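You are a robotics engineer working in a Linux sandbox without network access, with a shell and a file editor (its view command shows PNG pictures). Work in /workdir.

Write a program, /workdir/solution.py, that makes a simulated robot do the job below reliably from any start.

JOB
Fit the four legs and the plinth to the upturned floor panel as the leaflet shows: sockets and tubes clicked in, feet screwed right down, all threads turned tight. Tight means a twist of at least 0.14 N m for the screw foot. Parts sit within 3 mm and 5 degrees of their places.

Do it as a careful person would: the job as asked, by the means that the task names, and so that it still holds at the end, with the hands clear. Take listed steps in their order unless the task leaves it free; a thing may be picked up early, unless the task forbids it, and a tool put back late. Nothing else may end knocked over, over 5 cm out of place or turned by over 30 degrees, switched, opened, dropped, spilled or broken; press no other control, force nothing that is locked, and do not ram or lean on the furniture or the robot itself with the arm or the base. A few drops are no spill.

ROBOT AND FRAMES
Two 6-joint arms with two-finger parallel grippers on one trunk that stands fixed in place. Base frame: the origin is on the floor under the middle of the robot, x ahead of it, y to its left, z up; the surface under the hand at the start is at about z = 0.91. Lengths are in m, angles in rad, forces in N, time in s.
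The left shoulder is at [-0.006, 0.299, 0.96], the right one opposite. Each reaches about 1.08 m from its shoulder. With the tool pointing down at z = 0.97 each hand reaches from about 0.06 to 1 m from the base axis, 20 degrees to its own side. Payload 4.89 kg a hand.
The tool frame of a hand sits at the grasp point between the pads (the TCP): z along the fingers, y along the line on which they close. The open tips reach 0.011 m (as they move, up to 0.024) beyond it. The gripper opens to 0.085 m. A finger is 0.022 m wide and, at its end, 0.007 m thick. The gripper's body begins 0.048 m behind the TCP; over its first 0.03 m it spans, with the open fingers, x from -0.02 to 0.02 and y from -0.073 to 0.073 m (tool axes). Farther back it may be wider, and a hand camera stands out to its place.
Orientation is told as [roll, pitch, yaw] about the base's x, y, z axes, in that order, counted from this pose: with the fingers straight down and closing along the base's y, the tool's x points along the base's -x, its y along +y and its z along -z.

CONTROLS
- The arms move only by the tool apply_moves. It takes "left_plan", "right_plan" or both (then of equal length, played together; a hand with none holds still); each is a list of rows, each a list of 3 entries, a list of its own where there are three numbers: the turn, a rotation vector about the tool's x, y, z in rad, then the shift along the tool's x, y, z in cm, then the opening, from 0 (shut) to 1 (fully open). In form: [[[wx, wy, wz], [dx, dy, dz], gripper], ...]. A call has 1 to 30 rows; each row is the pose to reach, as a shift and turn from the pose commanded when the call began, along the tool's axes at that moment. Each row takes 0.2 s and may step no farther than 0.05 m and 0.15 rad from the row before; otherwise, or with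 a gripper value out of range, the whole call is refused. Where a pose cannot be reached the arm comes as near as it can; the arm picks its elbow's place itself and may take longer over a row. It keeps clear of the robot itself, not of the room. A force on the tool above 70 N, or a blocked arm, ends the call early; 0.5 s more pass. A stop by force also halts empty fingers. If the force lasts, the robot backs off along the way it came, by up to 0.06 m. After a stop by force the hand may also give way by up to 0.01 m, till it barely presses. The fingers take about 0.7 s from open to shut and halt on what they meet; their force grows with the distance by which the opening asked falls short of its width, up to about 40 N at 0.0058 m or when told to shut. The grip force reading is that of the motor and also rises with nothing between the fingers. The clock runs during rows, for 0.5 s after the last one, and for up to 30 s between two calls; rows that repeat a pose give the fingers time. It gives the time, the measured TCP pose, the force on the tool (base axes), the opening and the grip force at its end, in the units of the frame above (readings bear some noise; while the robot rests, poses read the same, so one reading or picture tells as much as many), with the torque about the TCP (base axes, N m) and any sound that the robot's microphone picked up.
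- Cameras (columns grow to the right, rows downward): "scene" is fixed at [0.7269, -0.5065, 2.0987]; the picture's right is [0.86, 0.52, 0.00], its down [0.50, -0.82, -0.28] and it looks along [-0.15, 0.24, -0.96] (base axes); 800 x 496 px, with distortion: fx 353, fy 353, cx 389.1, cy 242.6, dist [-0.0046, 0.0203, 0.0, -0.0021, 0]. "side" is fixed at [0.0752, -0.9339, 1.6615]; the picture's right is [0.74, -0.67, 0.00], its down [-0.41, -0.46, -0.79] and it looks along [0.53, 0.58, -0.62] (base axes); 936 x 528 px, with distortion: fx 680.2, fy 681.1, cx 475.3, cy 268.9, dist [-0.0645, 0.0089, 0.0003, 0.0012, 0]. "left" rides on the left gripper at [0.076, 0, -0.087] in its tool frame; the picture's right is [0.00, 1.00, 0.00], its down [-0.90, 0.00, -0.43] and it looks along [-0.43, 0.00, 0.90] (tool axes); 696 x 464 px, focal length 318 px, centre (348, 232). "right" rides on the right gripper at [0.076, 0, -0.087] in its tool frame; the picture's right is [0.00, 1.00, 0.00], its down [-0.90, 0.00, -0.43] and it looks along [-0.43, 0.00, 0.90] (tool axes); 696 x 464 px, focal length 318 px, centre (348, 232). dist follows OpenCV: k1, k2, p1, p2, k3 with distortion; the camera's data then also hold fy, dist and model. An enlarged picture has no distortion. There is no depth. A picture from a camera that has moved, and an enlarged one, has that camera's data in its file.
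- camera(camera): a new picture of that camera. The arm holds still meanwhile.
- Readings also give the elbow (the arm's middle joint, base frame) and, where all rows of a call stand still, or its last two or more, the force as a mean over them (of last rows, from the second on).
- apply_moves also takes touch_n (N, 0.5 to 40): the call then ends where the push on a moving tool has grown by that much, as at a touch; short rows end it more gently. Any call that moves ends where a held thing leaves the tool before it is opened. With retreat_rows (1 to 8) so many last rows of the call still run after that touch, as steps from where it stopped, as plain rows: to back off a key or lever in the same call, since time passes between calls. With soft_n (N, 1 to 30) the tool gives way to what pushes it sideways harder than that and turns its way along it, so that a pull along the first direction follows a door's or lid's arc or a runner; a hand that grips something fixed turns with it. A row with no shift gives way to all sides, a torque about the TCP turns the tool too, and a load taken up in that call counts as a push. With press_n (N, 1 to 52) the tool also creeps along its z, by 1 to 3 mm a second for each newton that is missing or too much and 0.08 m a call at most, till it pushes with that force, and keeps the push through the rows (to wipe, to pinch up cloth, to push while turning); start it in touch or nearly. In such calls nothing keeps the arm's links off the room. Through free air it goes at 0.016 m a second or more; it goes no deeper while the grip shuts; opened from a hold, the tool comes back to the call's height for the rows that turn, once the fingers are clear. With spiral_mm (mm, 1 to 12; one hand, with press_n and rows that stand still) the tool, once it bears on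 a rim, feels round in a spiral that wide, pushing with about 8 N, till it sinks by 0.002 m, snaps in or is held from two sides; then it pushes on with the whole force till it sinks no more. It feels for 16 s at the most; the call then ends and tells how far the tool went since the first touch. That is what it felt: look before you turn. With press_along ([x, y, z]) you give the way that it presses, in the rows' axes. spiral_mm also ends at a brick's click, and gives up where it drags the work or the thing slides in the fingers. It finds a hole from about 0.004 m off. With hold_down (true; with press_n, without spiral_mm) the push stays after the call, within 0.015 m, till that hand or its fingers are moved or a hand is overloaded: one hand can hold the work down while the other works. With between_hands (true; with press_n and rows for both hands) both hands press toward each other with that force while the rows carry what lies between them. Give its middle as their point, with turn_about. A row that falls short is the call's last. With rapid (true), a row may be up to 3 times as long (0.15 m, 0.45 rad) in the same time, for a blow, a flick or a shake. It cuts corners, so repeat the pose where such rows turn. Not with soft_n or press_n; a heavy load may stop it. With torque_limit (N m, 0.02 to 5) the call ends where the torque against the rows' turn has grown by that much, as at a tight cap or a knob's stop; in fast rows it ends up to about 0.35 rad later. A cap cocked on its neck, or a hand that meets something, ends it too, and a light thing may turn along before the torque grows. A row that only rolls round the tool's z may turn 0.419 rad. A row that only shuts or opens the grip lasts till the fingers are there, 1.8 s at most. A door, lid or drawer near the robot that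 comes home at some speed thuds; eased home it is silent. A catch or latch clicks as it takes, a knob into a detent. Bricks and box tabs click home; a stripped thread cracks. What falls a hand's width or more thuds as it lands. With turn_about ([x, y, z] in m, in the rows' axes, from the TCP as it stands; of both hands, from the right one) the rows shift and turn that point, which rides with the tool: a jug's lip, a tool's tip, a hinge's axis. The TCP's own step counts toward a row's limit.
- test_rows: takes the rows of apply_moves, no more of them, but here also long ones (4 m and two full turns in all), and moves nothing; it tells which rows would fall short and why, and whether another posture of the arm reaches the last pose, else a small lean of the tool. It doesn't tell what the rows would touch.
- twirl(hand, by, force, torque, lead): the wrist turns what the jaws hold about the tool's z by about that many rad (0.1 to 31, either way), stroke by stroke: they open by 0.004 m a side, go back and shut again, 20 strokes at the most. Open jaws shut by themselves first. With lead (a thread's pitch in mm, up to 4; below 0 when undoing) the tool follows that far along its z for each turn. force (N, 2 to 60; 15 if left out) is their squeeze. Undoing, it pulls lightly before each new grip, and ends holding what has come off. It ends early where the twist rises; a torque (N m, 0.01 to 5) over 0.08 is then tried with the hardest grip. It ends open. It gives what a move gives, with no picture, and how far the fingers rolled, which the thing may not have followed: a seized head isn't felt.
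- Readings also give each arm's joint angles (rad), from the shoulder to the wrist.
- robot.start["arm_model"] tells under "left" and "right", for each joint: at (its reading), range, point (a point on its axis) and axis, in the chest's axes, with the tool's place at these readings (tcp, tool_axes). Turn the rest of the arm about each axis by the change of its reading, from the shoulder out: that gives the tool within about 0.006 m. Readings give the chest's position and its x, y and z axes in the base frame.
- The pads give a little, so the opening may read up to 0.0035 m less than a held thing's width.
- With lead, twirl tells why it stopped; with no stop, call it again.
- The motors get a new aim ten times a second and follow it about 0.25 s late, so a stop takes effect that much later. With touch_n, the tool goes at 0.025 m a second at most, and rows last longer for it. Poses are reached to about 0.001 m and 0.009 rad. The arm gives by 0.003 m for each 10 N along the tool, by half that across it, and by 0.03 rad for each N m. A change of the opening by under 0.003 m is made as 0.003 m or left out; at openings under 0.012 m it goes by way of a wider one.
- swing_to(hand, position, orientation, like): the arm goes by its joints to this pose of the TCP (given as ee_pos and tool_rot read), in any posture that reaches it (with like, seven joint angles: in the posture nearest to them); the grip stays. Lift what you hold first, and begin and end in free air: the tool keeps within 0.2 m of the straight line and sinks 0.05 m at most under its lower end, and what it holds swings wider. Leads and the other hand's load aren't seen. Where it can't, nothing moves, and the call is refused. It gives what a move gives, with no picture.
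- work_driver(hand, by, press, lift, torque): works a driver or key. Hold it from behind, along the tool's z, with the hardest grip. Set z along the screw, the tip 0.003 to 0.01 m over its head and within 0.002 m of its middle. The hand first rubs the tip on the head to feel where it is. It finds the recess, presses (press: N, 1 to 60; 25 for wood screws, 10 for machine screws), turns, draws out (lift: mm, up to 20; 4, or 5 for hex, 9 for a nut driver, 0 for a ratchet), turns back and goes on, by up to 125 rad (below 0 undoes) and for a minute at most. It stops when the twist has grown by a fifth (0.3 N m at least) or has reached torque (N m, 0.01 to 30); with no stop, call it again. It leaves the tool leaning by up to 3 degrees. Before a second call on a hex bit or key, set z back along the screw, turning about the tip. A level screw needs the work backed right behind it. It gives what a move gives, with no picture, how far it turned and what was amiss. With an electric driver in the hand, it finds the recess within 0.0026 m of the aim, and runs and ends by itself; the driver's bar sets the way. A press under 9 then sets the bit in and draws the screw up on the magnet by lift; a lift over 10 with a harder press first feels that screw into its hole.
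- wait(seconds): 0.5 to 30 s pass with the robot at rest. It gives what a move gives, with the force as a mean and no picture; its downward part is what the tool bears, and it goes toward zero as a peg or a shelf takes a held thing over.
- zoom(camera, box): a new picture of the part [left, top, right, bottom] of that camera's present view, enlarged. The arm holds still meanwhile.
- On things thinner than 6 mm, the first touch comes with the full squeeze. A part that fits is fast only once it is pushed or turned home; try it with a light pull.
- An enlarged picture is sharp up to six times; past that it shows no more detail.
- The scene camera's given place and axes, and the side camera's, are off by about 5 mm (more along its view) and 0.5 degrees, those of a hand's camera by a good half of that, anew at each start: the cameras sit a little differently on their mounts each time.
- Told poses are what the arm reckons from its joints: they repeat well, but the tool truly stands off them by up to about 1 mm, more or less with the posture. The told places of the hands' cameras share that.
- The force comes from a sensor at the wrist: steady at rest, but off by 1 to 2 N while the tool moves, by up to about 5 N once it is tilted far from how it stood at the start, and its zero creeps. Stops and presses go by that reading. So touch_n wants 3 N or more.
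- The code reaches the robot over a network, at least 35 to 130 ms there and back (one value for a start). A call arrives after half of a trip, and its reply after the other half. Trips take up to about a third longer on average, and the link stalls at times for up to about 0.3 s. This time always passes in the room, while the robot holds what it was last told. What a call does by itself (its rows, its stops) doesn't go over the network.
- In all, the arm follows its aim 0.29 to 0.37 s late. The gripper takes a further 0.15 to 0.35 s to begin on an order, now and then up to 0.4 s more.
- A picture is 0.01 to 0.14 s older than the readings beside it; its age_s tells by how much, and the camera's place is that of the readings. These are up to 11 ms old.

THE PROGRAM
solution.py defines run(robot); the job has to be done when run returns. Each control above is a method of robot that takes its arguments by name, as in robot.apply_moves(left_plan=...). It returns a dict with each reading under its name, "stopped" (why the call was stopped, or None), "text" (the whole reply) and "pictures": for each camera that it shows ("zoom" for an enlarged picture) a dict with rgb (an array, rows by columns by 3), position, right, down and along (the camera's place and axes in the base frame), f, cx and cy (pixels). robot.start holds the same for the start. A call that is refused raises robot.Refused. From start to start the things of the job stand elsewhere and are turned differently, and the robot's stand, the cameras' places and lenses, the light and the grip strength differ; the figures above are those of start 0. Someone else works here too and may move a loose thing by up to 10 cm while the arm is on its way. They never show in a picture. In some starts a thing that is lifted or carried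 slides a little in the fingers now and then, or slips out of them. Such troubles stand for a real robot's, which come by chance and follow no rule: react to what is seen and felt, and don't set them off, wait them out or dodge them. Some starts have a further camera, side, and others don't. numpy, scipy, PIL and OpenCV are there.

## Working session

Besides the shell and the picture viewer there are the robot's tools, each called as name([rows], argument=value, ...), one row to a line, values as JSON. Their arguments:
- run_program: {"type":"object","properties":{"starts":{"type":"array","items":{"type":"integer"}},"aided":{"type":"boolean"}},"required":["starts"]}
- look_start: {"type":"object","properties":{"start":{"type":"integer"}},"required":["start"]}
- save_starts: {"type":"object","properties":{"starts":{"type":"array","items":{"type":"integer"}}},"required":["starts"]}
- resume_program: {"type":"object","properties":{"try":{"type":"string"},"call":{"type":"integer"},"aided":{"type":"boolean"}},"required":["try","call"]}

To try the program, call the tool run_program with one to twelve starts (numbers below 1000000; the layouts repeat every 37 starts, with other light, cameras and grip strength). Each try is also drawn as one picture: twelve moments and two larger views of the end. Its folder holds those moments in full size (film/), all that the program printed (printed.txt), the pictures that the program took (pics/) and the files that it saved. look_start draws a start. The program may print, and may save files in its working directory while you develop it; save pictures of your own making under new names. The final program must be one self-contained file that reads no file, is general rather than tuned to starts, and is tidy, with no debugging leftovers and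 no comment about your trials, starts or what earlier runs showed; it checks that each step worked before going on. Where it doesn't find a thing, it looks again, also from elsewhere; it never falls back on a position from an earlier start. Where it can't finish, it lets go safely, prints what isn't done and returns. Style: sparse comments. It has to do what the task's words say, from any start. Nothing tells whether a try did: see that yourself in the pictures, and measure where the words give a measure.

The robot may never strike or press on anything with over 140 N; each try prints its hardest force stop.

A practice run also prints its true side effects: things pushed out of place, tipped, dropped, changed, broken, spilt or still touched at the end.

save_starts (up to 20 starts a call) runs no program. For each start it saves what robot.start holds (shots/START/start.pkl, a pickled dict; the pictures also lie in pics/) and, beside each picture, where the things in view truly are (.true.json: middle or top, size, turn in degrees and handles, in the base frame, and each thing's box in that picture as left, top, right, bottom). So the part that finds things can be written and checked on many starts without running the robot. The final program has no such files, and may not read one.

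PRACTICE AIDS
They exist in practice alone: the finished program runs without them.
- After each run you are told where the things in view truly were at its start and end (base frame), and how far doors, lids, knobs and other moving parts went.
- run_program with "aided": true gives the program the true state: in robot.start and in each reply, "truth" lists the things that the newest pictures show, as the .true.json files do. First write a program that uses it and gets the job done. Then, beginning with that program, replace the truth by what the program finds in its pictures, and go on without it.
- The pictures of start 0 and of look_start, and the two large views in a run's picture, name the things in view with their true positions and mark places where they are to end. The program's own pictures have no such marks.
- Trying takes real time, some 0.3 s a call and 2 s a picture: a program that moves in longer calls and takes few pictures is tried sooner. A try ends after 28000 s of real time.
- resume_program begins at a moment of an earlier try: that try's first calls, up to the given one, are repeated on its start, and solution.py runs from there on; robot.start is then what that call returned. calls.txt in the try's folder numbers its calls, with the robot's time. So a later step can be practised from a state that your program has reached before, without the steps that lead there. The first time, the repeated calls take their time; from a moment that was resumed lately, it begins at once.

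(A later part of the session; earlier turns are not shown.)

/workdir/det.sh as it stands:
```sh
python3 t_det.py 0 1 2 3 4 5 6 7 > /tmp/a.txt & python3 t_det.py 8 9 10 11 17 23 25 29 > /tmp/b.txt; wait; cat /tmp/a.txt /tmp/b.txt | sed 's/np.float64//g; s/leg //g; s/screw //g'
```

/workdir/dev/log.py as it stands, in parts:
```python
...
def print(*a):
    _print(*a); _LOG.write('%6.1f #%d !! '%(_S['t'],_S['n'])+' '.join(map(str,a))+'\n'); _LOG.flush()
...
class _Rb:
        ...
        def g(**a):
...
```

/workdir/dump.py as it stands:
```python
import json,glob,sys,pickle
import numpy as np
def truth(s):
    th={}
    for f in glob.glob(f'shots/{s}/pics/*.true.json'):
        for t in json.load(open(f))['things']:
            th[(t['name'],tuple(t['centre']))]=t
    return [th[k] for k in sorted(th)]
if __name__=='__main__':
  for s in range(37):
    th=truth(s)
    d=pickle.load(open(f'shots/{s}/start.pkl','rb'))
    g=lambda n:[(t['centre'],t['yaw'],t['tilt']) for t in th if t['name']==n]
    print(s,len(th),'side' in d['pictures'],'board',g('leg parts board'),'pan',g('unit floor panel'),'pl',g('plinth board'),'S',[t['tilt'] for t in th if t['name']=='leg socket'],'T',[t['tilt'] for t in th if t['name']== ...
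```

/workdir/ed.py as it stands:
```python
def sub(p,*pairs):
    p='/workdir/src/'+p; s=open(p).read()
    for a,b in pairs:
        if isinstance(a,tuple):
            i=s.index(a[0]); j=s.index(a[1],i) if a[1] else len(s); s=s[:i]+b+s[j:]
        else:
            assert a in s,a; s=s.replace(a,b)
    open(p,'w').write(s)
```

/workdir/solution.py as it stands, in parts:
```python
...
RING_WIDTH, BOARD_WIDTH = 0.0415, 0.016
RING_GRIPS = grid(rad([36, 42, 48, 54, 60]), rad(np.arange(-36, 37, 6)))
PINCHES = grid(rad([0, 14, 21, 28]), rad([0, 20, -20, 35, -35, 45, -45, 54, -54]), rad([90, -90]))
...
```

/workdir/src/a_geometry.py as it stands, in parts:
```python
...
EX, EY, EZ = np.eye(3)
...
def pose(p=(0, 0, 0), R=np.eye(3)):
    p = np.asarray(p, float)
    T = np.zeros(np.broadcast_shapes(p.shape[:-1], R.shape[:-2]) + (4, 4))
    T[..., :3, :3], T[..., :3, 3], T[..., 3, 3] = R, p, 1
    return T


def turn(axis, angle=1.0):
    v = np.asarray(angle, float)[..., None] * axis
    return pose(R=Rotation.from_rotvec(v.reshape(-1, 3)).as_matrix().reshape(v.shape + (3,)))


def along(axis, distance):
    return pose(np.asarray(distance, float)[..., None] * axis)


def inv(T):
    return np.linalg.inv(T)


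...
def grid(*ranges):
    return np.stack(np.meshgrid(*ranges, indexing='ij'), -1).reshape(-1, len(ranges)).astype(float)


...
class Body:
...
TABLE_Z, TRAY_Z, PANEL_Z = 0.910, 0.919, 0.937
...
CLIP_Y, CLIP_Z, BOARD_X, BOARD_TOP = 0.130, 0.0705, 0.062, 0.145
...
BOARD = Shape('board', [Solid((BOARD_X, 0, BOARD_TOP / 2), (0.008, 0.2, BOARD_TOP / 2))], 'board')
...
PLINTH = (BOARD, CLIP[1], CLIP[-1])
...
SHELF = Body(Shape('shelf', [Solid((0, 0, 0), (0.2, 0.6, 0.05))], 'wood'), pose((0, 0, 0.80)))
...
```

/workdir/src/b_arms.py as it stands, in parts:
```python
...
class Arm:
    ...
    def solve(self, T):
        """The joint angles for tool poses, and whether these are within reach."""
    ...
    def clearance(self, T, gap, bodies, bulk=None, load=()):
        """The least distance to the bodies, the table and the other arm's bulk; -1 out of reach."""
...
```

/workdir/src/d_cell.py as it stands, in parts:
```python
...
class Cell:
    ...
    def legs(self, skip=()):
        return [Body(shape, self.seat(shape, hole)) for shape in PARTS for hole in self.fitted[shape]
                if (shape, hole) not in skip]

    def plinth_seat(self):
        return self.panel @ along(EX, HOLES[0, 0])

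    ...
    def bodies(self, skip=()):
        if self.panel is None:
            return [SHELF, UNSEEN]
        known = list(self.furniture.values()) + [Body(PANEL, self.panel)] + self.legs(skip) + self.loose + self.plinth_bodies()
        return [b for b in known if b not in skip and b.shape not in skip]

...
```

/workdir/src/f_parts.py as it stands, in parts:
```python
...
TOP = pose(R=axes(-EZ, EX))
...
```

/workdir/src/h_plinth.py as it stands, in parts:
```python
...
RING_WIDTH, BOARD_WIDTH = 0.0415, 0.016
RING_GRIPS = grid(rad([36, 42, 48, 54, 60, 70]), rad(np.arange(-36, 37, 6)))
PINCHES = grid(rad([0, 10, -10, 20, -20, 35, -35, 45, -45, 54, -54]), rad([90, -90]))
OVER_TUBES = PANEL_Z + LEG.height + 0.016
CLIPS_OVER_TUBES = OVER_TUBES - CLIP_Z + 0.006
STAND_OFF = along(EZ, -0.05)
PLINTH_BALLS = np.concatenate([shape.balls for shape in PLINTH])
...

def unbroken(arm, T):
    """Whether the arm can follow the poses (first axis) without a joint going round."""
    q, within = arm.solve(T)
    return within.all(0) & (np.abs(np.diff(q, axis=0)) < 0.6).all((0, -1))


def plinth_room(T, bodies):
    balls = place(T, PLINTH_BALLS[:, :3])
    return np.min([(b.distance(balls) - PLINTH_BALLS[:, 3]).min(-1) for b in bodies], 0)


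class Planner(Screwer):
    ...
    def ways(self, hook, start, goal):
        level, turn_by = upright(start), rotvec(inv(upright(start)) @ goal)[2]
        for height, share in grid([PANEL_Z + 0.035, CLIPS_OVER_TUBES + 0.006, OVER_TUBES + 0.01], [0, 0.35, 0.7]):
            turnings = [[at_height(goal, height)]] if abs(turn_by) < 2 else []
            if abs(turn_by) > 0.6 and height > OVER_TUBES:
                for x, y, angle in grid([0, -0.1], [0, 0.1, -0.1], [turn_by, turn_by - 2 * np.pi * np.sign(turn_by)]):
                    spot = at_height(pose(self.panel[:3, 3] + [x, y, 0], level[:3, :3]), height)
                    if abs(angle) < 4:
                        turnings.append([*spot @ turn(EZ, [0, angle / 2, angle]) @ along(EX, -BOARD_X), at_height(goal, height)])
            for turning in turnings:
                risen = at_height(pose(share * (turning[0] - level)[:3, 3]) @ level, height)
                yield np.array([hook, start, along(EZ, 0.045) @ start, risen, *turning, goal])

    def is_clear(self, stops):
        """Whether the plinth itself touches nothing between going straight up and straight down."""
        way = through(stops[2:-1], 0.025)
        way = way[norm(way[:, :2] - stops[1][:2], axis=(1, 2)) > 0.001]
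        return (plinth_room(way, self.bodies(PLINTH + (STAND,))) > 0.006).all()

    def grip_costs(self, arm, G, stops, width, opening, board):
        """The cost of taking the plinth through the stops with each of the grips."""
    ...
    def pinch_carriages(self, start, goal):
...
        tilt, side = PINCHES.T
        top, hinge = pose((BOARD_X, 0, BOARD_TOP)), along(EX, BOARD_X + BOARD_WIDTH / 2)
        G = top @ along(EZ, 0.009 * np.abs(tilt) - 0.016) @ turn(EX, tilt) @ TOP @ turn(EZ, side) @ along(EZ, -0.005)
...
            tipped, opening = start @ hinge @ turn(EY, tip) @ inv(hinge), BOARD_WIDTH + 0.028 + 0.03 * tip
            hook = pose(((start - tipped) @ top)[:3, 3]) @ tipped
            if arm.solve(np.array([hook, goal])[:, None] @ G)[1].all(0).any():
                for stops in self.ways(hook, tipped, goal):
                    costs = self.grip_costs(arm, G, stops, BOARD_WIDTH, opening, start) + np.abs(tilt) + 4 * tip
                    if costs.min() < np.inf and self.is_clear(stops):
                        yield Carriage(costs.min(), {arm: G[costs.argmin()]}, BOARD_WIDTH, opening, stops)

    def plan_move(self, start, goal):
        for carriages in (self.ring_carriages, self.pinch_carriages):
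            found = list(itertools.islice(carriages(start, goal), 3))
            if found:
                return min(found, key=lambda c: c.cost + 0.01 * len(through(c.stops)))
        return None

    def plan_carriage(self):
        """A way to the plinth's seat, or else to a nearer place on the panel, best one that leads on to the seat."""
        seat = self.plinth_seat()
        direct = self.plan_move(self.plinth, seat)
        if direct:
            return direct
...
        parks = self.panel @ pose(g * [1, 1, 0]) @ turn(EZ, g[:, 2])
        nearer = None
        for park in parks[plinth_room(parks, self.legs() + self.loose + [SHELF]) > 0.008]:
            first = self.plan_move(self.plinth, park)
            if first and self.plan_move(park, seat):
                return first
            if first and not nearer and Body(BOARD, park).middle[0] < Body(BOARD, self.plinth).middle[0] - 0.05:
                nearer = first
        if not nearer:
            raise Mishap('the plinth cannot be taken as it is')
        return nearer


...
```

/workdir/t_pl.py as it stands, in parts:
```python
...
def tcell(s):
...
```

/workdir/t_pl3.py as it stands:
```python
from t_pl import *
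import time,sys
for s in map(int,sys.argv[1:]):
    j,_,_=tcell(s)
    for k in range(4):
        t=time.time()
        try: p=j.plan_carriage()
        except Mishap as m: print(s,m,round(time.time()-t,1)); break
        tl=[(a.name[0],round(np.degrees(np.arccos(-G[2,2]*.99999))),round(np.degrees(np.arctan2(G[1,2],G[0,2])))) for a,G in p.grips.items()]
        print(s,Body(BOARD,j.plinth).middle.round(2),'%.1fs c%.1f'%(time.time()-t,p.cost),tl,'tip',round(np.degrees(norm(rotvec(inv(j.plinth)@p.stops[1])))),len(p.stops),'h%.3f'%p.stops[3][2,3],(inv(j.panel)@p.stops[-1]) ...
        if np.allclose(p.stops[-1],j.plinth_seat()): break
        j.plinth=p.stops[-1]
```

```bash
cd /workdir && cat > t_x.py <<'E'
from t_pl import *
tilt, side = PINCHES.T
top=pose((BOARD_X, 0, BOARD_TOP))
G = top @ along(EZ, 0.009 * np.abs(tilt) - 0.016) @ turn(EX, tilt) @ TOP @ turn(EZ, side) @ along(EZ, -0.005)
def feas(j,T,lab):
    for a in j.arms:
        r=a.clearance(T@G,.044,j.bodies(PLINTH)+[Body(BOARD,T)]); r2=a.clearance(along(EZ,.045)@T@G,.016,j.bodies(PLINTH))
        print(lab,a.name,[(round(np.degrees(t)),round(np.degrees(s)),round(1e3*x),round(q[5],1)) for t,s,x,y,q in zip(tilt,side,r,r2,a.solve(T@G)[0]) if x>-.5 and y>-.5])
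j,_,_=tcell(29); feas(j,j.plinth,'29 start'); feas(j,j.plinth_seat(),'29 seat')
j,_,_=tcell(28); j.plinth=j.panel@pose((.165,0,0))@turn(EZ,np.pi); print(j.panel[:2,3]); feas(j,j.plinth,'28 mid')
for y in (.1,-.1): feas(j,j.panel@pose((-.066,y,0)),'28 park')
feas(j,j.plinth_seat(),'28 seat')
E
python3 t_x.py | sed 's/np.float64//g'
```

```text
29 start left []
29 start right []
29 seat left [(0, 90, 14, (0.6)), (0, -90, 14, (-2.6)), (10, 90, 14, (0.6)), (10, -90, 14, (-2.6)), (-10, 90, 14, (0.5)), (-10, -90, 14, (-2.6)), (20, 90, 14, (0.6)), (20, -90, 14, (-2.5)), (35, 90, -3, (0.6)), (35, -90, 14, (-2.6)), (45, 90, -23, (0.5)), (45, -90, 13, (-2.6)), (54, 90, -28, (0.5)), (54, -90, -2, (-2.7))]
29 seat right [(0, 90, 14, (0.3)), (0, -90, 14, (-2.8)), (10, 90, 14, (0.3)), (10, -90, 14, (-2.8)), (-10, 90, 14, (0.3)), (-10, -90, 14, (-2.8)), (20, 90, 14, (0.3)), (20, -90, 14, (-2.8)), (-20, 90, 14, (0.3)), (-20, -90, 14, (-2.9)), (35, 90, -3, (0.3)), (35, -90, 14, (-2.8)), (-35, 90, 14, (0.2)), (-35, -90, -3, (-2.9)), (45, 90, -23, (0.3)), (45, -90, 13, (-2.8)), (54, 90, -28, (0.3)), (54, -90, -2, (-2.9))]
[ 0.789 -0.15 ]
28 mid left []
28 mid right [(-35, 90, 14, (1.6)), (-35, -90, -3, (-1.6)), (-45, 90, 13, (1.5)), (-45, -90, -23, (-1.6)), (-54, 90, -2, (1.4)), (-54, -90, -28, (-1.7))]
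28 park left [(-20, 90, 12, (1.9)), (-20, -90, 12, (-1.2)), (-35, 90, 14, (1.9)), (-35, -90, -3, (-1.3)), (-45, 90, 13, (1.9)), (-45, -90, -23, (-1.3)), (-54, 90, -2, (1.9)), (-54, -90, -28, (-1.3))]
28 park right [(0, 90, 8, (-1.3)), (0, -90, 8, (1.9)), (10, 90, 8, (-1.3)), (10, -90, 8, (1.8)), (20, 90, 8, (-1.4)), (20, -90, 8, (1.8)), (35, 90, -3, (-1.4)), (35, -90, 10, (1.7)), (45, 90, -23, (-1.5)), (45, -90, 12, (1.7)), (54, 90, -28, (-1.5)), (54, -90, -2, (1.7))]
28 park left [(-54, 90, -2, (2.2)), (-54, -90, -28, (-0.9))]
28 park right [(0, 90, 8, (-1.5)), (0, -90, 8, (1.6)), (10, 90, 10, (-1.6)), (10, -90, 10, (1.6)), (-10, 90, 8, (-1.5)), (-10, -90, 8, (1.7)), (20, 90, 12, (-1.6)), (20, -90, 12, (1.5)), (-20, 90, 8, (-1.4)), (-20, -90, 8, (1.7)), (35, 90, -3, (-1.7)), (35, -90, 14, (1.4)), (-35, 90, 10, (-1.3)), (-35, -90, -3, (1.9)), (45, 90, -23, (-1.8)), (45, -90, 13, (1.3)), (-45, 90, 12, (-1.2)), (-45, -90, -23, (2.0)), (54, 90, -28, (-1.9)), (54, -90, -2, (1.2)), (-54, 90, -2, (-1.1)), (-54, -90, -28, (2.1))]
28 seat left []
28 seat right [(45, 90, -23, (-1.6)), (45, -90, 13, (1.5)), (54, 90, -28, (-1.7)), (54, -90, -2, (1.4))]
```

```bash
cd /workdir && python3 - <<'E'
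from ed import sub
sub('h_plinth.py',("""        g = np.r_[grid([-0.066], [0.1, -0.1, 0.06, -0.06], [0, 0.15, -0.15]), grid([0.016, 0.165], [0, 0.05, -0.05, 0.09, -0.09], [np.pi])]
        parks = self.panel @ pose(g * [1, 1, 0]) @ turn(EZ, g[:, 2])
""","""        parks = self.panel @ pose(PARKS * [1, 1, 0]) @ turn(EZ, PARKS[:, 2]) @ along(EX, -BOARD_X)
"""),
("STAND_OFF = along","""PARKS = np.r_[grid([-0.004], [0.1, -0.1, 0.06, -0.06], [0, 0.15, -0.15]), grid([-0.03], [0], [np.pi / 2, -np.pi / 2]),
              grid([-0.046, 0.092], [0, 0.05, -0.05, 0.09, -0.09], [np.pi])]
STAND_OFF = along"""),
("45, -45, 54, -54]","45, -45, 50, -50]"))
E
export OMP_NUM_THREADS=1; python3 t_pl3.py 3 6 7 8 > /tmp/a.txt 2>&1 & python3 t_pl3.py 10 25 28 29 > /tmp/b.txt 2>&1; wait; cat /tmp/a.txt /tmp/b.txt
```

```text
3 [0.84 0.1  0.99] 0.6s c0.5 [('l', 20, 90)] tip 0 9 h1.083 [-0.066  0.1  ]
3 [0.64 0.08 1.01] 0.2s c1.6 [('l', 42, -36), ('r', 42, 36)] tip 0 6 h1.083 [0.045 0.   ]
6 [0.9  0.02 0.99] 0.6s c1.7 [('l', 20, 90)] tip 14 9 h1.083 [-0.066  0.1  ]
6 [0.64 0.1  1.01] 0.2s c1.5 [('l', 48, 12), ('r', 36, -36)] tip 0 6 h1.083 [0.045 0.   ]
7 [0.83 0.09 0.99] 0.2s c1.7 [('l', 20, -90)] tip 14 9 h1.083 [0.045 0.   ]
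8 [0.95 0.03 0.98] 0.4s c2.5 [('l', 20, 90)] tip 21 9 h1.083 [-0.066  0.1  ]
8 [0.64 0.1  1.01] 0.2s c1.5 [('l', 48, 12), ('r', 36, -36)] tip 0 6 h1.083 [0.045 0.   ]
10 [0.89 0.01 0.99] 0.5s c1.8 [('l', 10, 90)] tip 14 9 h1.083 [-0.066  0.1  ]
10 [0.68 0.1  1.01] 0.2s c1.6 [('l', 42, -36), ('r', 42, 36)] tip 0 6 h1.083 [0.045 0.   ]
25 [0.89 0.16 0.99] 0.5s c1.7 [('l', 20, 90)] tip 14 9 h1.083 [-0.066  0.1  ]
25 [0.67 0.09 1.01] 0.2s c1.6 [('l', 42, -36), ('r', 42, 36)] tip 0 6 h1.083 [0.045 0.   ]
28 [ 1.01 -0.13  0.99] 1.2s c3.2 [('r', 45, -90)] tip 28 6 h0.972 [0.154 0.   ]
28 the plinth cannot be taken as it is 5.9
29 the plinth cannot be taken as it is 5.8
```

```bash
cd /workdir && cat > t_x.py <<'E'
from t_pl import *
j,_,_=tcell(29)
parks = j.panel @ pose(PARKS * [1, 1, 0]) @ turn(EZ, PARKS[:, 2]) @ along(EX, -BOARD_X)
for p in parks[12:14]:
    print(p[:2,3],p[0,0],plinth_room(p[None], j.legs()+j.loose+[SHELF]), bool(j.plan_move(j.plinth,p)), bool(j.plan_move(p,j.plinth_seat())))
    for stops in j.ways(j.plinth,j.plinth,p):
        lean, yaw = RING_GRIPS.T
        G = {arm: pose((0, arm.side * CLIP_Y, CLIP_Z)) @ turn(EZ, yaw) @ turn(EY, -lean) @ TOP @ along(EZ, -0.006) for arm in j.arms}
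        if p[0,0]>0: print(j.is_clear(stops),[np.isfinite(j.grip_costs(a,G[a],stops,RING_WIDTH,.06,j.plinth)).sum() for a in j.arms])
j,_,_=tcell(28); j.plinth=j.panel@pose((.154,0,0))@turn(EZ,np.pi)
tilt, side = PINCHES.T
top=pose((BOARD_X, 0, BOARD_TOP))
G = top @ along(EZ, 0.009 * np.abs(tilt) - 0.016) @ turn(EX, tilt) @ TOP @ turn(EZ, side) @ along(EZ, -0.005)
R=j.arms[1]
for h in (0,.05,.1,.12,.13,.146):
    r=R.clearance(along(EZ,h)@j.plinth@G,.016,j.bodies(PLINTH)); print(h,[(round(np.degrees(t)),round(np.degrees(s))) for t,s,x in zip(tilt,side,r) if x>0])
E
python3 t_x.py | sed 's/np.float64//g; s/np.int64//g'
```

```text
[0.568 0.044] 1.0 [0.05428496] False True
False [(8), (0)]
False [(8), (0)]
False [(7), (0)]
False [(8), (0)]
False [(8), (0)]
False [(8), (0)]
True [(8), (0)]
True [(8), (0)]
False [(8), (0)]
[0.692 0.044] -1.0 [0.05428496] False True
0 [(-20, 90), (-20, -90), (-35, 90), (-35, -90), (-45, 90), (-45, -90), (-50, 90), (-50, -90)]
0.05 [(-35, 90), (-35, -90), (-45, 90), (-45, -90), (-50, 90), (-50, -90)]
0.1 [(-50, 90), (-50, -90)]
0.12 []
0.13 []
0.146 []
```

```bash
cd /workdir && python3 - <<'E'
from ed import sub
sub('h_plinth.py',("grid([-0.03], [0], [np.pi / 2, -np.pi / 2])","grid([-0.03, 0.03, -0.09], [0, 0.05, -0.05], [np.pi / 2, -np.pi / 2])"),
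("        for height, share in grid([PANEL_Z + 0.035,","        for lean, height, share in grid([0, 0.45], [PANEL_Z + 0.035,"),
("@ level, height)\n                yield","@ level, height) @ tipping(lean)\n                yield"),
("def unbroken","""def tipping(angle):
    \"\"\"The plinth's turn about the bottom edge of its face.\"\"\"
    hinge = along(EX, BOARD_X + BOARD_WIDTH / 2)
    return hinge @ turn(EY, angle) @ inv(hinge)


def unbroken"""),
("        top, hinge = pose((BOARD_X, 0, BOARD_TOP)), along(EX, BOARD_X + BOARD_WIDTH / 2)\n","        top = pose((BOARD_X, 0, BOARD_TOP))\n"),
("start @ hinge @ turn(EY, tip) @ inv(hinge)","start @ tipping(tip)"))
E
export OMP_NUM_THREADS=1; python3 t_pl3.py 3 6 7 8 > /tmp/a.txt 2>&1 & python3 t_pl3.py 10 25 28 29 > /tmp/b.txt 2>&1; wait; cat /tmp/a.txt /tmp/b.txt
```

```text
3 [0.84 0.1  0.99] 1.3s c0.5 [('l', 20, 90)] tip 0 9 h1.083 [-0.066  0.1  ]
3 [0.64 0.08 1.01] 0.5s c1.6 [('l', 42, -36), ('r', 42, 36)] tip 0 6 h1.083 [0.045 0.   ]
6 [0.9  0.02 0.99] 1.1s c1.7 [('l', 20, 90)] tip 14 9 h1.083 [-0.066  0.1  ]
6 [0.64 0.1  1.01] 0.4s c1.5 [('l', 48, 12), ('r', 36, -36)] tip 0 6 h1.083 [0.045 0.   ]
7 [0.83 0.09 0.99] 0.3s c1.7 [('l', 20, -90)] tip 14 9 h1.083 [0.045 0.   ]
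8 [0.95 0.03 0.98] 0.8s c2.5 [('l', 20, 90)] tip 21 9 h1.083 [-0.066  0.1  ]
8 [0.64 0.1  1.01] 0.4s c1.5 [('l', 48, 12), ('r', 36, -36)] tip 0 6 h1.083 [0.045 0.   ]
10 [0.89 0.01 0.99] 0.9s c1.8 [('l', 10, 90)] tip 14 9 h1.083 [-0.066  0.1  ]
10 [0.68 0.1  1.01] 0.4s c1.6 [('l', 42, -36), ('r', 42, 36)] tip 0 6 h1.083 [0.045 0.   ]
25 [0.89 0.16 0.99] 1.0s c1.7 [('l', 20, 90)] tip 14 9 h1.083 [-0.066  0.1  ]
25 [0.67 0.09 1.01] 0.4s c1.6 [('l', 42, -36), ('r', 42, 36)] tip 0 6 h1.083 [0.045 0.   ]
28 [ 1.01 -0.13  0.99] 0.5s c3.2 [('r', 20, -90)] tip 28 9 h1.113 [-0.065 -0.109]
28 [ 0.78 -0.25  1.01] 0.2s c1.4 [('l', 42, -12), ('r', 42, 36)] tip 0 6 h1.083 [0.045 0.   ]
29 the plinth cannot be taken as it is 12.9
```

```bash
cd /workdir && ls && wc -l src/*.py && cat build.sh res.sh && cat src/h_plinth.py
```

```text
__pycache__
bak
build.sh
det.sh
dev
dump.py
ed.py
lg.sh
mk_pl.py
mont.py
near.py
off.py
pics
pl
res.sh
runs
rv.py
shots
solution.py
src
start0
t_det.py
t_far.py
t_lab.py
t_meet.py
t_pan.py
t_park.py
t_pix.py
t_pl.py
t_pl2.py
t_pl3.py
t_pl4.py
t_plan.py
t_plan2.py
t_plan3.py
t_pls.py
t_ring.py
t_tight.py
t_tight2.py
t_tight3.py
t_tight4.py
t_tmp.py
t_tone.py
t_tr.py
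t_v.py
t_when.py
t_x.py
   180 src/a_geometry.py
   157 src/b_arms.py
   442 src/c_vision.py
   229 src/d_cell.py
   149 src/e_survey.py
   331 src/f_parts.py
   145 src/g_feet.py
   347 src/h_plinth.py
    71 src/z_job.py
  2051 total
#!/bin/bash
# usage: build.sh [dev hook files...]
cd /workdir && cat src/*.py "$@" > solution.py && python3 -m py_compile solution.py && wc -l solution.py
#!/bin/bash
# res.sh run call [extra hook files]
echo "RESUME=('$1',$2)" > /tmp/res.py; shift; shift
cat src/*.py /tmp/res.py dev/log.py "$@" > solution.py

# ---------------------------------------------------------------- the plinth

RING_WIDTH, BOARD_WIDTH = 0.0415, 0.016
RING_GRIPS = grid(rad([36, 42, 48, 54, 60, 70]), rad(np.arange(-36, 37, 6)))
PINCHES = grid(rad([0, 10, -10, 20, -20, 35, -35, 45, -45, 50, -50]), rad([90, -90]))
OVER_TUBES = PANEL_Z + LEG.height + 0.016
CLIPS_OVER_TUBES = OVER_TUBES - CLIP_Z + 0.006
PARKS = np.r_[grid([-0.004], [0.1, -0.1, 0.06, -0.06], [0, 0.15, -0.15]), grid([-0.03, 0.03, -0.09], [0, 0.05, -0.05], [np.pi / 2, -np.pi / 2]),
              grid([-0.046, 0.092], [0, 0.05, -0.05, 0.09, -0.09], [np.pi])]
STAND_OFF = along(EZ, -0.05)
PLINTH_BALLS = np.concatenate([shape.balls for shape in PLINTH])

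# grips: each hand's pose in the plinth's frame. stops: the plinth's poses as the open hands see it,
# as it is gripped, lifted, risen and so on to above the goal, and the goal.
Carriage = namedtuple('Carriage', 'cost grips width opening stops')


def through(stops, step=0.04, angle=0.13):
    return np.concatenate([stops[:1]] + [line(a, b, step, angle) for a, b in zip(stops, stops[1:])])


def between(tops, z):
    """The plinth's pose at that height with its clips over these two points."""
    return at_height(pose(np.mean(tops, 0), axes(EZ, np.cross(tops[0] - tops[1], EZ))), z)


def tipping(angle):
    """The plinth's turn about the bottom edge of its face."""
    hinge = along(EX, BOARD_X + BOARD_WIDTH / 2)
    return hinge @ turn(EY, angle) @ inv(hinge)


def unbroken(arm, T):
    """Whether the arm can follow the poses (first axis) without a joint going round."""
    q, within = arm.solve(T)
    return within.all(0) & (np.abs(np.diff(q, axis=0)) < 0.6).all((0, -1))


def plinth_room(T, bodies):
    balls = place(T, PLINTH_BALLS[:, :3])
    return np.min([(b.distance(balls) - PLINTH_BALLS[:, 3]).min(-1) for b in bodies], 0)


class Planner(Screwer):
    """Plans to carry the plinth by its clips with both hands, or by its top edge with one."""

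    def ways(self, hook, start, goal):
        level, turn_by = upright(start), rotvec(inv(upright(start)) @ goal)[2]
        for lean, height, share in grid([0, 0.45], [PANEL_Z + 0.035, CLIPS_OVER_TUBES + 0.006, OVER_TUBES + 0.01], [0, 0.35, 0.7]):
            turnings = [[at_height(goal, height)]] if abs(turn_by) < 2 else []
            if abs(turn_by) > 0.6 and height > OVER_TUBES:
                for x, y, angle in grid([0, -0.1], [0, 0.1, -0.1], [turn_by, turn_by - 2 * np.pi * np.sign(turn_by)]):
                    spot = at_height(pose(self.panel[:3, 3] + [x, y, 0], level[:3, :3]), height)
                    if abs(angle) < 4:
                        turnings.append([*spot @ turn(EZ, [0, angle / 2, angle]) @ along(EX, -BOARD_X), at_height(goal, height)])
            for turning in turnings:
                risen = at_height(pose(share * (turning[0] - level)[:3, 3]) @ level, height) @ tipping(lean)
                yield np.array([hook, start, along(EZ, 0.045) @ start, risen, *turning, goal])

    def is_clear(self, stops):
        """Whether the plinth itself touches nothing between going straight up and straight down."""
        way = through(stops[2:-1], 0.025)
        way = way[norm(way[:, :2] - stops[1][:2], axis=(1, 2)) > 0.001]
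        return (plinth_room(way, self.bodies(PLINTH + (STAND,))) > 0.006).all()

    def grip_costs(self, arm, G, stops, width, opening, board):
        """The cost of taking the plinth through the stops with each of the grips."""
        T = through(stops)[:, None] @ G
        T, costs = np.concatenate([T[:1] @ STAND_OFF, T, T[-1:] @ STAND_OFF]), np.full(len(G), np.inf)
        usable = np.flatnonzero(unbroken(arm, T))
        if len(usable):
            T, bodies = T[:, usable], self.bodies(PLINTH)
            room = np.min([arm.clearance(T, width, bodies).min(0), arm.clearance(T[:2], opening, bodies + [Body(BOARD, board)]).min(0),
                           arm.clearance(T[-2:], opening, bodies).min(0)], 0)
            costs[usable] = np.where(room > 0.002, 0.5 * strain(arm, T).max(0) + 100 * (0.009 - room).clip(0), np.inf)
        return costs

    def ring_carriages(self, start, goal):
        lean, yaw = RING_GRIPS.T
        left, right = self.arms
        G = {arm: pose((0, arm.side * CLIP_Y, CLIP_Z)) @ turn(EZ, yaw) @ turn(EY, -lean) @ TOP @ along(EZ, -0.006) for arm in self.arms}
        if not all(arm.solve(np.array([start, goal])[:, None] @ G[arm])[1].all(0).any() for arm in self.arms):
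            return
        opening = RING_WIDTH + 0.018
        for stops in filter(self.is_clear, self.ways(start, start, goal)):
            a, b = (self.grip_costs(arm, G[arm], stops, RING_WIDTH, opening, start) + 2 * np.abs(lean - 0.78) for arm in self.arms)
            costs = a[:, None] + b + 4 * (0.8 - np.abs(yaw[:, None] - yaw)).clip(0)
            for i, k in zip(*np.unravel_index(np.argsort(costs, None)[:np.isfinite(costs).sum()], costs.shape)):
                if all(left.clearance(T @ G[left][i] @ back, opening, [], right.bulk(T @ G[right][k] @ back)) > 0.012
                       for T in (start, goal) for back in (STAND_OFF, pose())):
                    yield Carriage(costs[i, k], {left: G[left][i], right: G[right][k]}, RING_WIDTH, opening, stops)
                    break

    def pinch_carriages(self, start, goal):
        """A board that faces the robot from too far off is first tipped towards it by the open hand."""
        tilt, side = PINCHES.T
        top = pose((BOARD_X, 0, BOARD_TOP))
        G = top @ along(EZ, 0.009 * np.abs(tilt) - 0.016) @ turn(EX, tilt) @ TOP @ turn(EZ, side) @ along(EZ, -0.005)
        for tip, arm in itertools.product(rad([0, 14, 21, 28] if start[0, 0] < -0.8 and start[2, 2] > 0.99 else [0]), self.arms):
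            tipped, opening = start @ tipping(tip), BOARD_WIDTH + 0.028 + 0.03 * tip
            hook = pose(((start - tipped) @ top)[:3, 3]) @ tipped
            if arm.solve(np.array([hook, goal])[:, None] @ G)[1].all(0).any():
                for stops in self.ways(hook, tipped, goal):
                    costs = self.grip_costs(arm, G, stops, BOARD_WIDTH, opening, start) + np.abs(tilt) + 4 * tip
                    if costs.min() < np.inf and self.is_clear(stops):
                        yield Carriage(costs.min(), {arm: G[costs.argmin()]}, BOARD_WIDTH, opening, stops)

    def plan_move(self, start, goal):
        for carriages in (self.ring_carriages, self.pinch_carriages):
            found = list(itertools.islice(carriages(start, goal), 3))
            if found:
                return min(found, key=lambda c: c.cost + 0.01 * len(through(c.stops)))
        return None

    def plan_carriage(self):
        """A way to the plinth's seat, or else to a nearer place on the panel, best one that leads on to the seat."""
        seat = self.plinth_seat()
        direct = self.plan_move(self.plinth, seat)
        if direct:
            return direct
        parks = self.panel @ pose(PARKS * [1, 1, 0]) @ turn(EZ, PARKS[:, 2]) @ along(EX, -BOARD_X)
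        nearer = None
        for park in parks[plinth_room(parks, self.legs() + self.loose + [SHELF]) > 0.008]:
            first = self.plan_move(self.plinth, park)
            if first and self.plan_move(park, seat):
                return first
            if first and not nearer and Body(BOARD, park).middle[0] < Body(BOARD, self.plinth).middle[0] - 0.05:
                nearer = first
        if not nearer:
            raise Mishap('the plinth cannot be taken as it is')
        return nearer


class Carrier(Planner):
    """Carries the plinth and slides its clips down over the front tubes."""

    def carry(self, grips, poses, **options):
        """Moves the plinth through these poses; tells whether it got to the end without losing a hand."""
        stopped = self.play({arm: poses @ G for arm, G in grips.items()}, **options)
        self.plinth = poses[-1]
        if stopped:
            reckoned = np.mean([arm.T @ inv(G) for arm, G in grips.items()], 0)
            self.plinth = pose(reckoned[:3, 3], poses[norm(poses - reckoned, axis=(1, 2)).argmin(), :3, :3])
        lost = [arm for arm in grips if not arm.holds]
        if len(lost) == len(grips):
            raise Mishap('the plinth slipped from the fingers')
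        if lost:
            self.catch(grips, lost[0])
        return not stopped and not lost

    def convey(self, grips, stops, step=0.02):
        way = through([self.plinth, *stops], step, 0.07)[1:]
        for _ in range(3):
            if self.carry(grips, way):
                return
            way = way[norm(way - self.plinth, axis=(1, 2)).argmin():]
        raise Mishap('the plinth cannot be carried on')

    def catch(self, grips, arm):
        """Takes a lost clip again and swivels the plinth back in the other hand."""
        holder, carried = self.other(arm), self.plinth
        self.plinth, swivel = None, holder.T @ along(EZ, 0.006)
        self.grip(RING_WIDTH + 0.02, arm)
        self.move(arm, along(EZ, 0.02) @ arm.T @ STAND_OFF, 0.02)
        pictures = [self.picture(hand) for hand in self.arms]
        seen, agreement = max((fit(pictures, PLINTH, swivel @ turn(EY, angle) @ inv(swivel) @ carried, (0.004, 0.001, 0.004, 0.02, 0.1, 0.02),
                                   self.scenery(), (0.012, 0.008, 0.005, 0.003, 0.002), swivel) for angle in span(1.0, 0.08)), key=lambda f: f[1])
        log('swung', agreement, np.degrees(rotvec(inv(swivel) @ seen @ inv(carried) @ swivel)), plinth=seen)
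        if agreement < 0.3:
            raise Mishap('the plinth slipped from one hand')
        self.plinth = seen
        back = swivel @ line(inv(swivel) @ seen @ inv(carried) @ swivel, pose(), 0.01, 0.03) @ inv(swivel) @ carried
        G = grips[arm] @ along(EZ, 0.006) @ turn(EY, span(0.5, 0.1)) @ along(EZ, -0.006)
        costs = self.grip_costs(arm, G, np.array([seen, *back]), RING_WIDTH, arm.opening, seen) + 3 * np.abs(span(0.5, 0.1))
        log('regrip', costs)
        if costs.min() == np.inf:
            raise Mishap('a lost clip cannot be reached')
        grips[arm] = G[costs.argmin()]
        self.travel(arm, seen @ grips[arm] @ STAND_OFF)
        self.check_standing([self.picture(hand) for hand in self.arms], (0.003, 0.003, 0.003, 0.02, 0.02, 0.02))
        if not self.reach({arm: self.plinth @ grips[arm]}, 5):
            raise Mishap('a lost clip could not be reached')
        self.grip(0, arm)
        log('regripped', 1e3 * arm.gap, arm.force)
        if not arm.holds:
            raise Mishap('a lost clip was not gripped')
        self.play({arm: back @ grips[arm]})
        log('swung back', arm.force, holder.force)
        self.plinth = carried

    def check_standing(self, pictures, spread):
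        seen, agreement = fit(pictures, PLINTH, self.plinth, spread, self.scenery(*PLINTH), (0.005, 0.003, 0.002, 0.0015))
        log('standing', agreement, 1e3 * (seen - self.plinth)[:3, 3], np.degrees(rotvec(inv(self.plinth) @ seen)), plinth=seen)
        if agreement < 0.35:
            raise Mishap('the plinth is not where it was')
        self.plinth = seen

    def measure_front_legs(self):
        tops = []
        for hole in (0, 1):
            self.check_leg(hole)
            tops.append(self.seat(TUBE, hole)[:3, 3])
        self.panel = between(tops, PANEL_Z) @ along(EX, -HOLES[0, 0])

    def take_plinth(self, plan):
        """Grips the plinth; gives the plan's stops for where it was seen last."""
        arms, planned, stops = list(plan.grips), self.plinth, plan.stops.copy()
        goals = {arm: stops[0] @ G @ STAND_OFF for arm, G in plan.grips.items()}
        for arm in self.arms:
            self.clear_away(arm)
        for arm in arms + arms[:1]:
            arm.opening, arm.width = plan.opening, plan.width
            if not arm.is_at(goals[arm]):
                self.travel(arm, goals[arm])
        if not all(arm.is_at(goals[arm]) for arm in arms):
            raise Mishap("the hands are in each other's way")
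        self.check_standing([self.picture(arm) for arm in arms], (0.003, 0.003, 0, 0, 0, 0.01) if arms[1:] else (0.002, 0.002, 0, 0, 0, 0.003))
        stops[:4] = self.plinth @ inv(planned) @ stops[:4]
        if not self.reach({arm: stops[0] @ G for arm, G in plan.grips.items()}, 5):
            raise Mishap('the plinth could not be reached')
        self.play({arm: line(stops[0], stops[1], 0.003) @ G for arm, G in plan.grips.items()})
        self.grip(0, *arms)
        log('gripped', [1e3 * arm.gap for arm in arms], *[arm.force for arm in arms])
        if not all(arm.holds for arm in arms):
            raise Mishap('the plinth was not gripped')
        self.plinth = stops[1]
        return stops

    def clip_views(self, grips):
        """For each clip, pictures of it over its tube: from the hand that holds it, or else from the free hand."""
        if len(grips) == 2:
            return [[self.picture(arm)] for arm in self.arms]
        points = np.array([0.12, 0.14])[:, None, None] * EZ + 0.018 * heading(np.arange(6) * np.pi / 3)
        return [self.watch(self.other(*grips), place(self.panel, HOLES[hole] + points.reshape(-1, 3)), -self.panel[:3, 0], self.plinth_bodies()[:1])
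                for hole in (0, 1)]

    def aim_clips(self, grips):
        """Sees how the plinth hangs in the hands, and gives its pose over the tubes."""
        views = self.clip_views(grips)
        if len(grips) == 2:
            frame, spread = self.plinth @ along(EZ, CLIP_Z), (0.002, 0.001, 0.0005, 0.004, 0.08, 0.012)
            guesses = [along(EX, (a + b) / 2) @ turn(EZ, (a - b) / (2 * CLIP_Y)) for a, b in grid(span(0.004, 0.004), span(0.004, 0.004))]
        else:
            frame, spread = self.plinth @ pose((BOARD_X, 0, BOARD_TOP - 0.015)), (0.001, 0.004, 0.004, 0.04, 0.02, 0.01)
            guesses = [along(EZ, drop) @ turn(EX, roll) for drop, roll in grid([0, -0.008], span(0.12, 0.06))]
        seen, agreement = max((fit(sum(views, []), PLINTH, frame @ guess @ inv(frame) @ self.plinth, spread, self.legs(), (0.006, 0.004, 0.002, 0.0015), frame)
                               for guess in guesses), key=lambda f: f[1])
        log('hangs', agreement, 1e3 * ((seen - self.plinth) @ [0, 0, CLIP_Z, 1])[:3], np.degrees(rotvec(inv(self.plinth) @ seen)), plinth=seen)
        if agreement > 0.3:
            grips.update({arm: inv(seen) @ self.plinth @ G for arm, G in grips.items()})
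            self.plinth = seen
        tops = []
        for hole, pictures in enumerate(views):
            leg = self.panel @ pose(HOLES[hole])
            top, agreement = fit(pictures, [LEG], leg, (0.003, 0.003, 0, 0, 0, 0), self.plinth_bodies(), (0.007, 0.005, 0.003, 0.002, 0.001))
            log('top', agreement, 1e3 * (top - leg)[:2, 3])
            tops.append((top if agreement > 0.4 else leg)[:3, 3])
        return between(tops, CLIPS_OVER_TUBES)

    def lower(self, grips, T, force=8):
        """Lowers the plinth to that pose, or until it rests on something; tells how much too high it is."""
        for _ in range(3):
            height = self.plinth[2, 3]
            self.carry(grips, line(self.plinth, along(EZ, -0.005) @ T, 0.003), touch_n=force)
            log('lowered plinth', 1e3 * (self.plinth - T)[2, 3], *[arm.force for arm in grips], *[arm.torque for arm in grips])
            if (self.plinth - T)[2, 3] < 0.003 or height - self.plinth[2, 3] < 0.001:
                break
        return (self.plinth - T)[2, 3]

    def slide_on(self, grips):
        for shift in np.array([(0, 0), (0, 0), (1, 0), (-1, 0), (0, 1), (0, -1)]) * 0.0015:
            for _ in range(2):
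                goal = pose((*shift, 0)) @ self.aim_clips(grips)
                before = self.plinth
                self.convey(grips, [goal])
                if norm((goal - before)[:2, 3]) < 0.0025 * (3 - len(grips)):
                    break
            if self.lower(grips, at_height(goal, PANEL_Z), 4 * len(grips)) < 0.012:
                return
            self.convey(grips, [goal], 0.01)
        raise Mishap('the clips do not go over the tubes')

    def stand_down(self, grips, T):
        self.convey(grips, [along(EZ, 0.012) @ T])
        self.lower(grips, T)
        self.plinth = at_height(self.plinth, T[2, 3])

    def release(self, grips):
        for arm in grips:
            arm.opening = arm.width + 0.02
        self.play({arm: [arm.T] for arm in grips})
        self.play({arm: line(arm.T, arm.T @ STAND_OFF, 0.02) for arm in grips})

    def move_plinth(self, plan, onto_tubes):
        stops, grips = self.take_plinth(plan), plan.grips
        try:
            self.convey(grips, stops[2:3], 0.008)
            self.convey(grips, stops[3:-1])
            if not onto_tubes:
                return self.stand_down(grips, stops[-1])
            self.slide_on(grips)
        except Mishap:
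            holders = [arm for arm in grips if arm.holds]
            if len(holders) == len(grips):
                self.convey(grips, stops[2:np.abs(stops - self.plinth)[2:-1].max((1, 2)).argmin() + 3][::-1])
                self.stand_down(grips, stops[1])
            elif holders:
                self.move(holders[0], at_height(holders[0].T, TRAY_Z + CLIP_Z), 0.004, touch_n=8)
            raise
        finally:
            self.release(grips)

    def check_plinth(self):
        self.refind_panel()
        seat = self.plinth_seat()
        pictures = self.plinth_views(self.arm_for(seat[:3, 3]), Body(BOARD, seat).middle - [0.03, 0, 0.02])
        self.follow_panel(pictures)
        seat = self.plinth_seat()
        seen, agreement = fit_plinth(pictures, seat, self.scenery(*PLINTH), (0.004, 0.004, 0.002, 0.02, 0.05, 0.02), (0.008, 0.005, 0.003, 0.002))
        miss = norm((Body(BOARD, seen).middle - Body(BOARD, seat).middle) * [1, 1, 0.5])
        log('plinth on', agreement, 1e3 * (seen - seat)[:3, 3], np.degrees(rotvec(inv(seat) @ seen)), 1e3 * miss, plinth=seen)
        if agreement < 0.35 or miss > 0.006:
            raise Mishap('the plinth does not sit in its place')
        self.plinth_fitted = True

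    def refind_plinth(self):
        middle = self.panel[:3, 3]
        places = [(middle + 0.3 * EX, 0.22), (middle, 0.15)]
        if self.plinth is not None:
            places.insert(0, (Body(BOARD, self.plinth).middle, 0.12))
        for centre, reach in places:
            pictures = [p for arm in self.arms for p in self.plinth_views(arm, centre * [1, 1, 0] + EZ)]
            if self.spot_plinth(pictures, centre, reach):
                return
        raise Mishap('the plinth was not found standing')

    def advance_plinth(self):
        self.refind_panel()
        self.refind_plinth()
        self.measure_front_legs()
        plan = self.plan_carriage()
        onto_tubes = np.allclose(plan.stops[-1], self.plinth_seat())
        log('carriage', plan.cost, *[a.name for a in plan.grips], [np.degrees(np.arccos(-G[2, 2] * 0.99999)) for G in plan.grips.values()], onto_tubes=onto_tubes)
        self.move_plinth(plan, onto_tubes)
        if onto_tubes:
            self.check_plinth()
```

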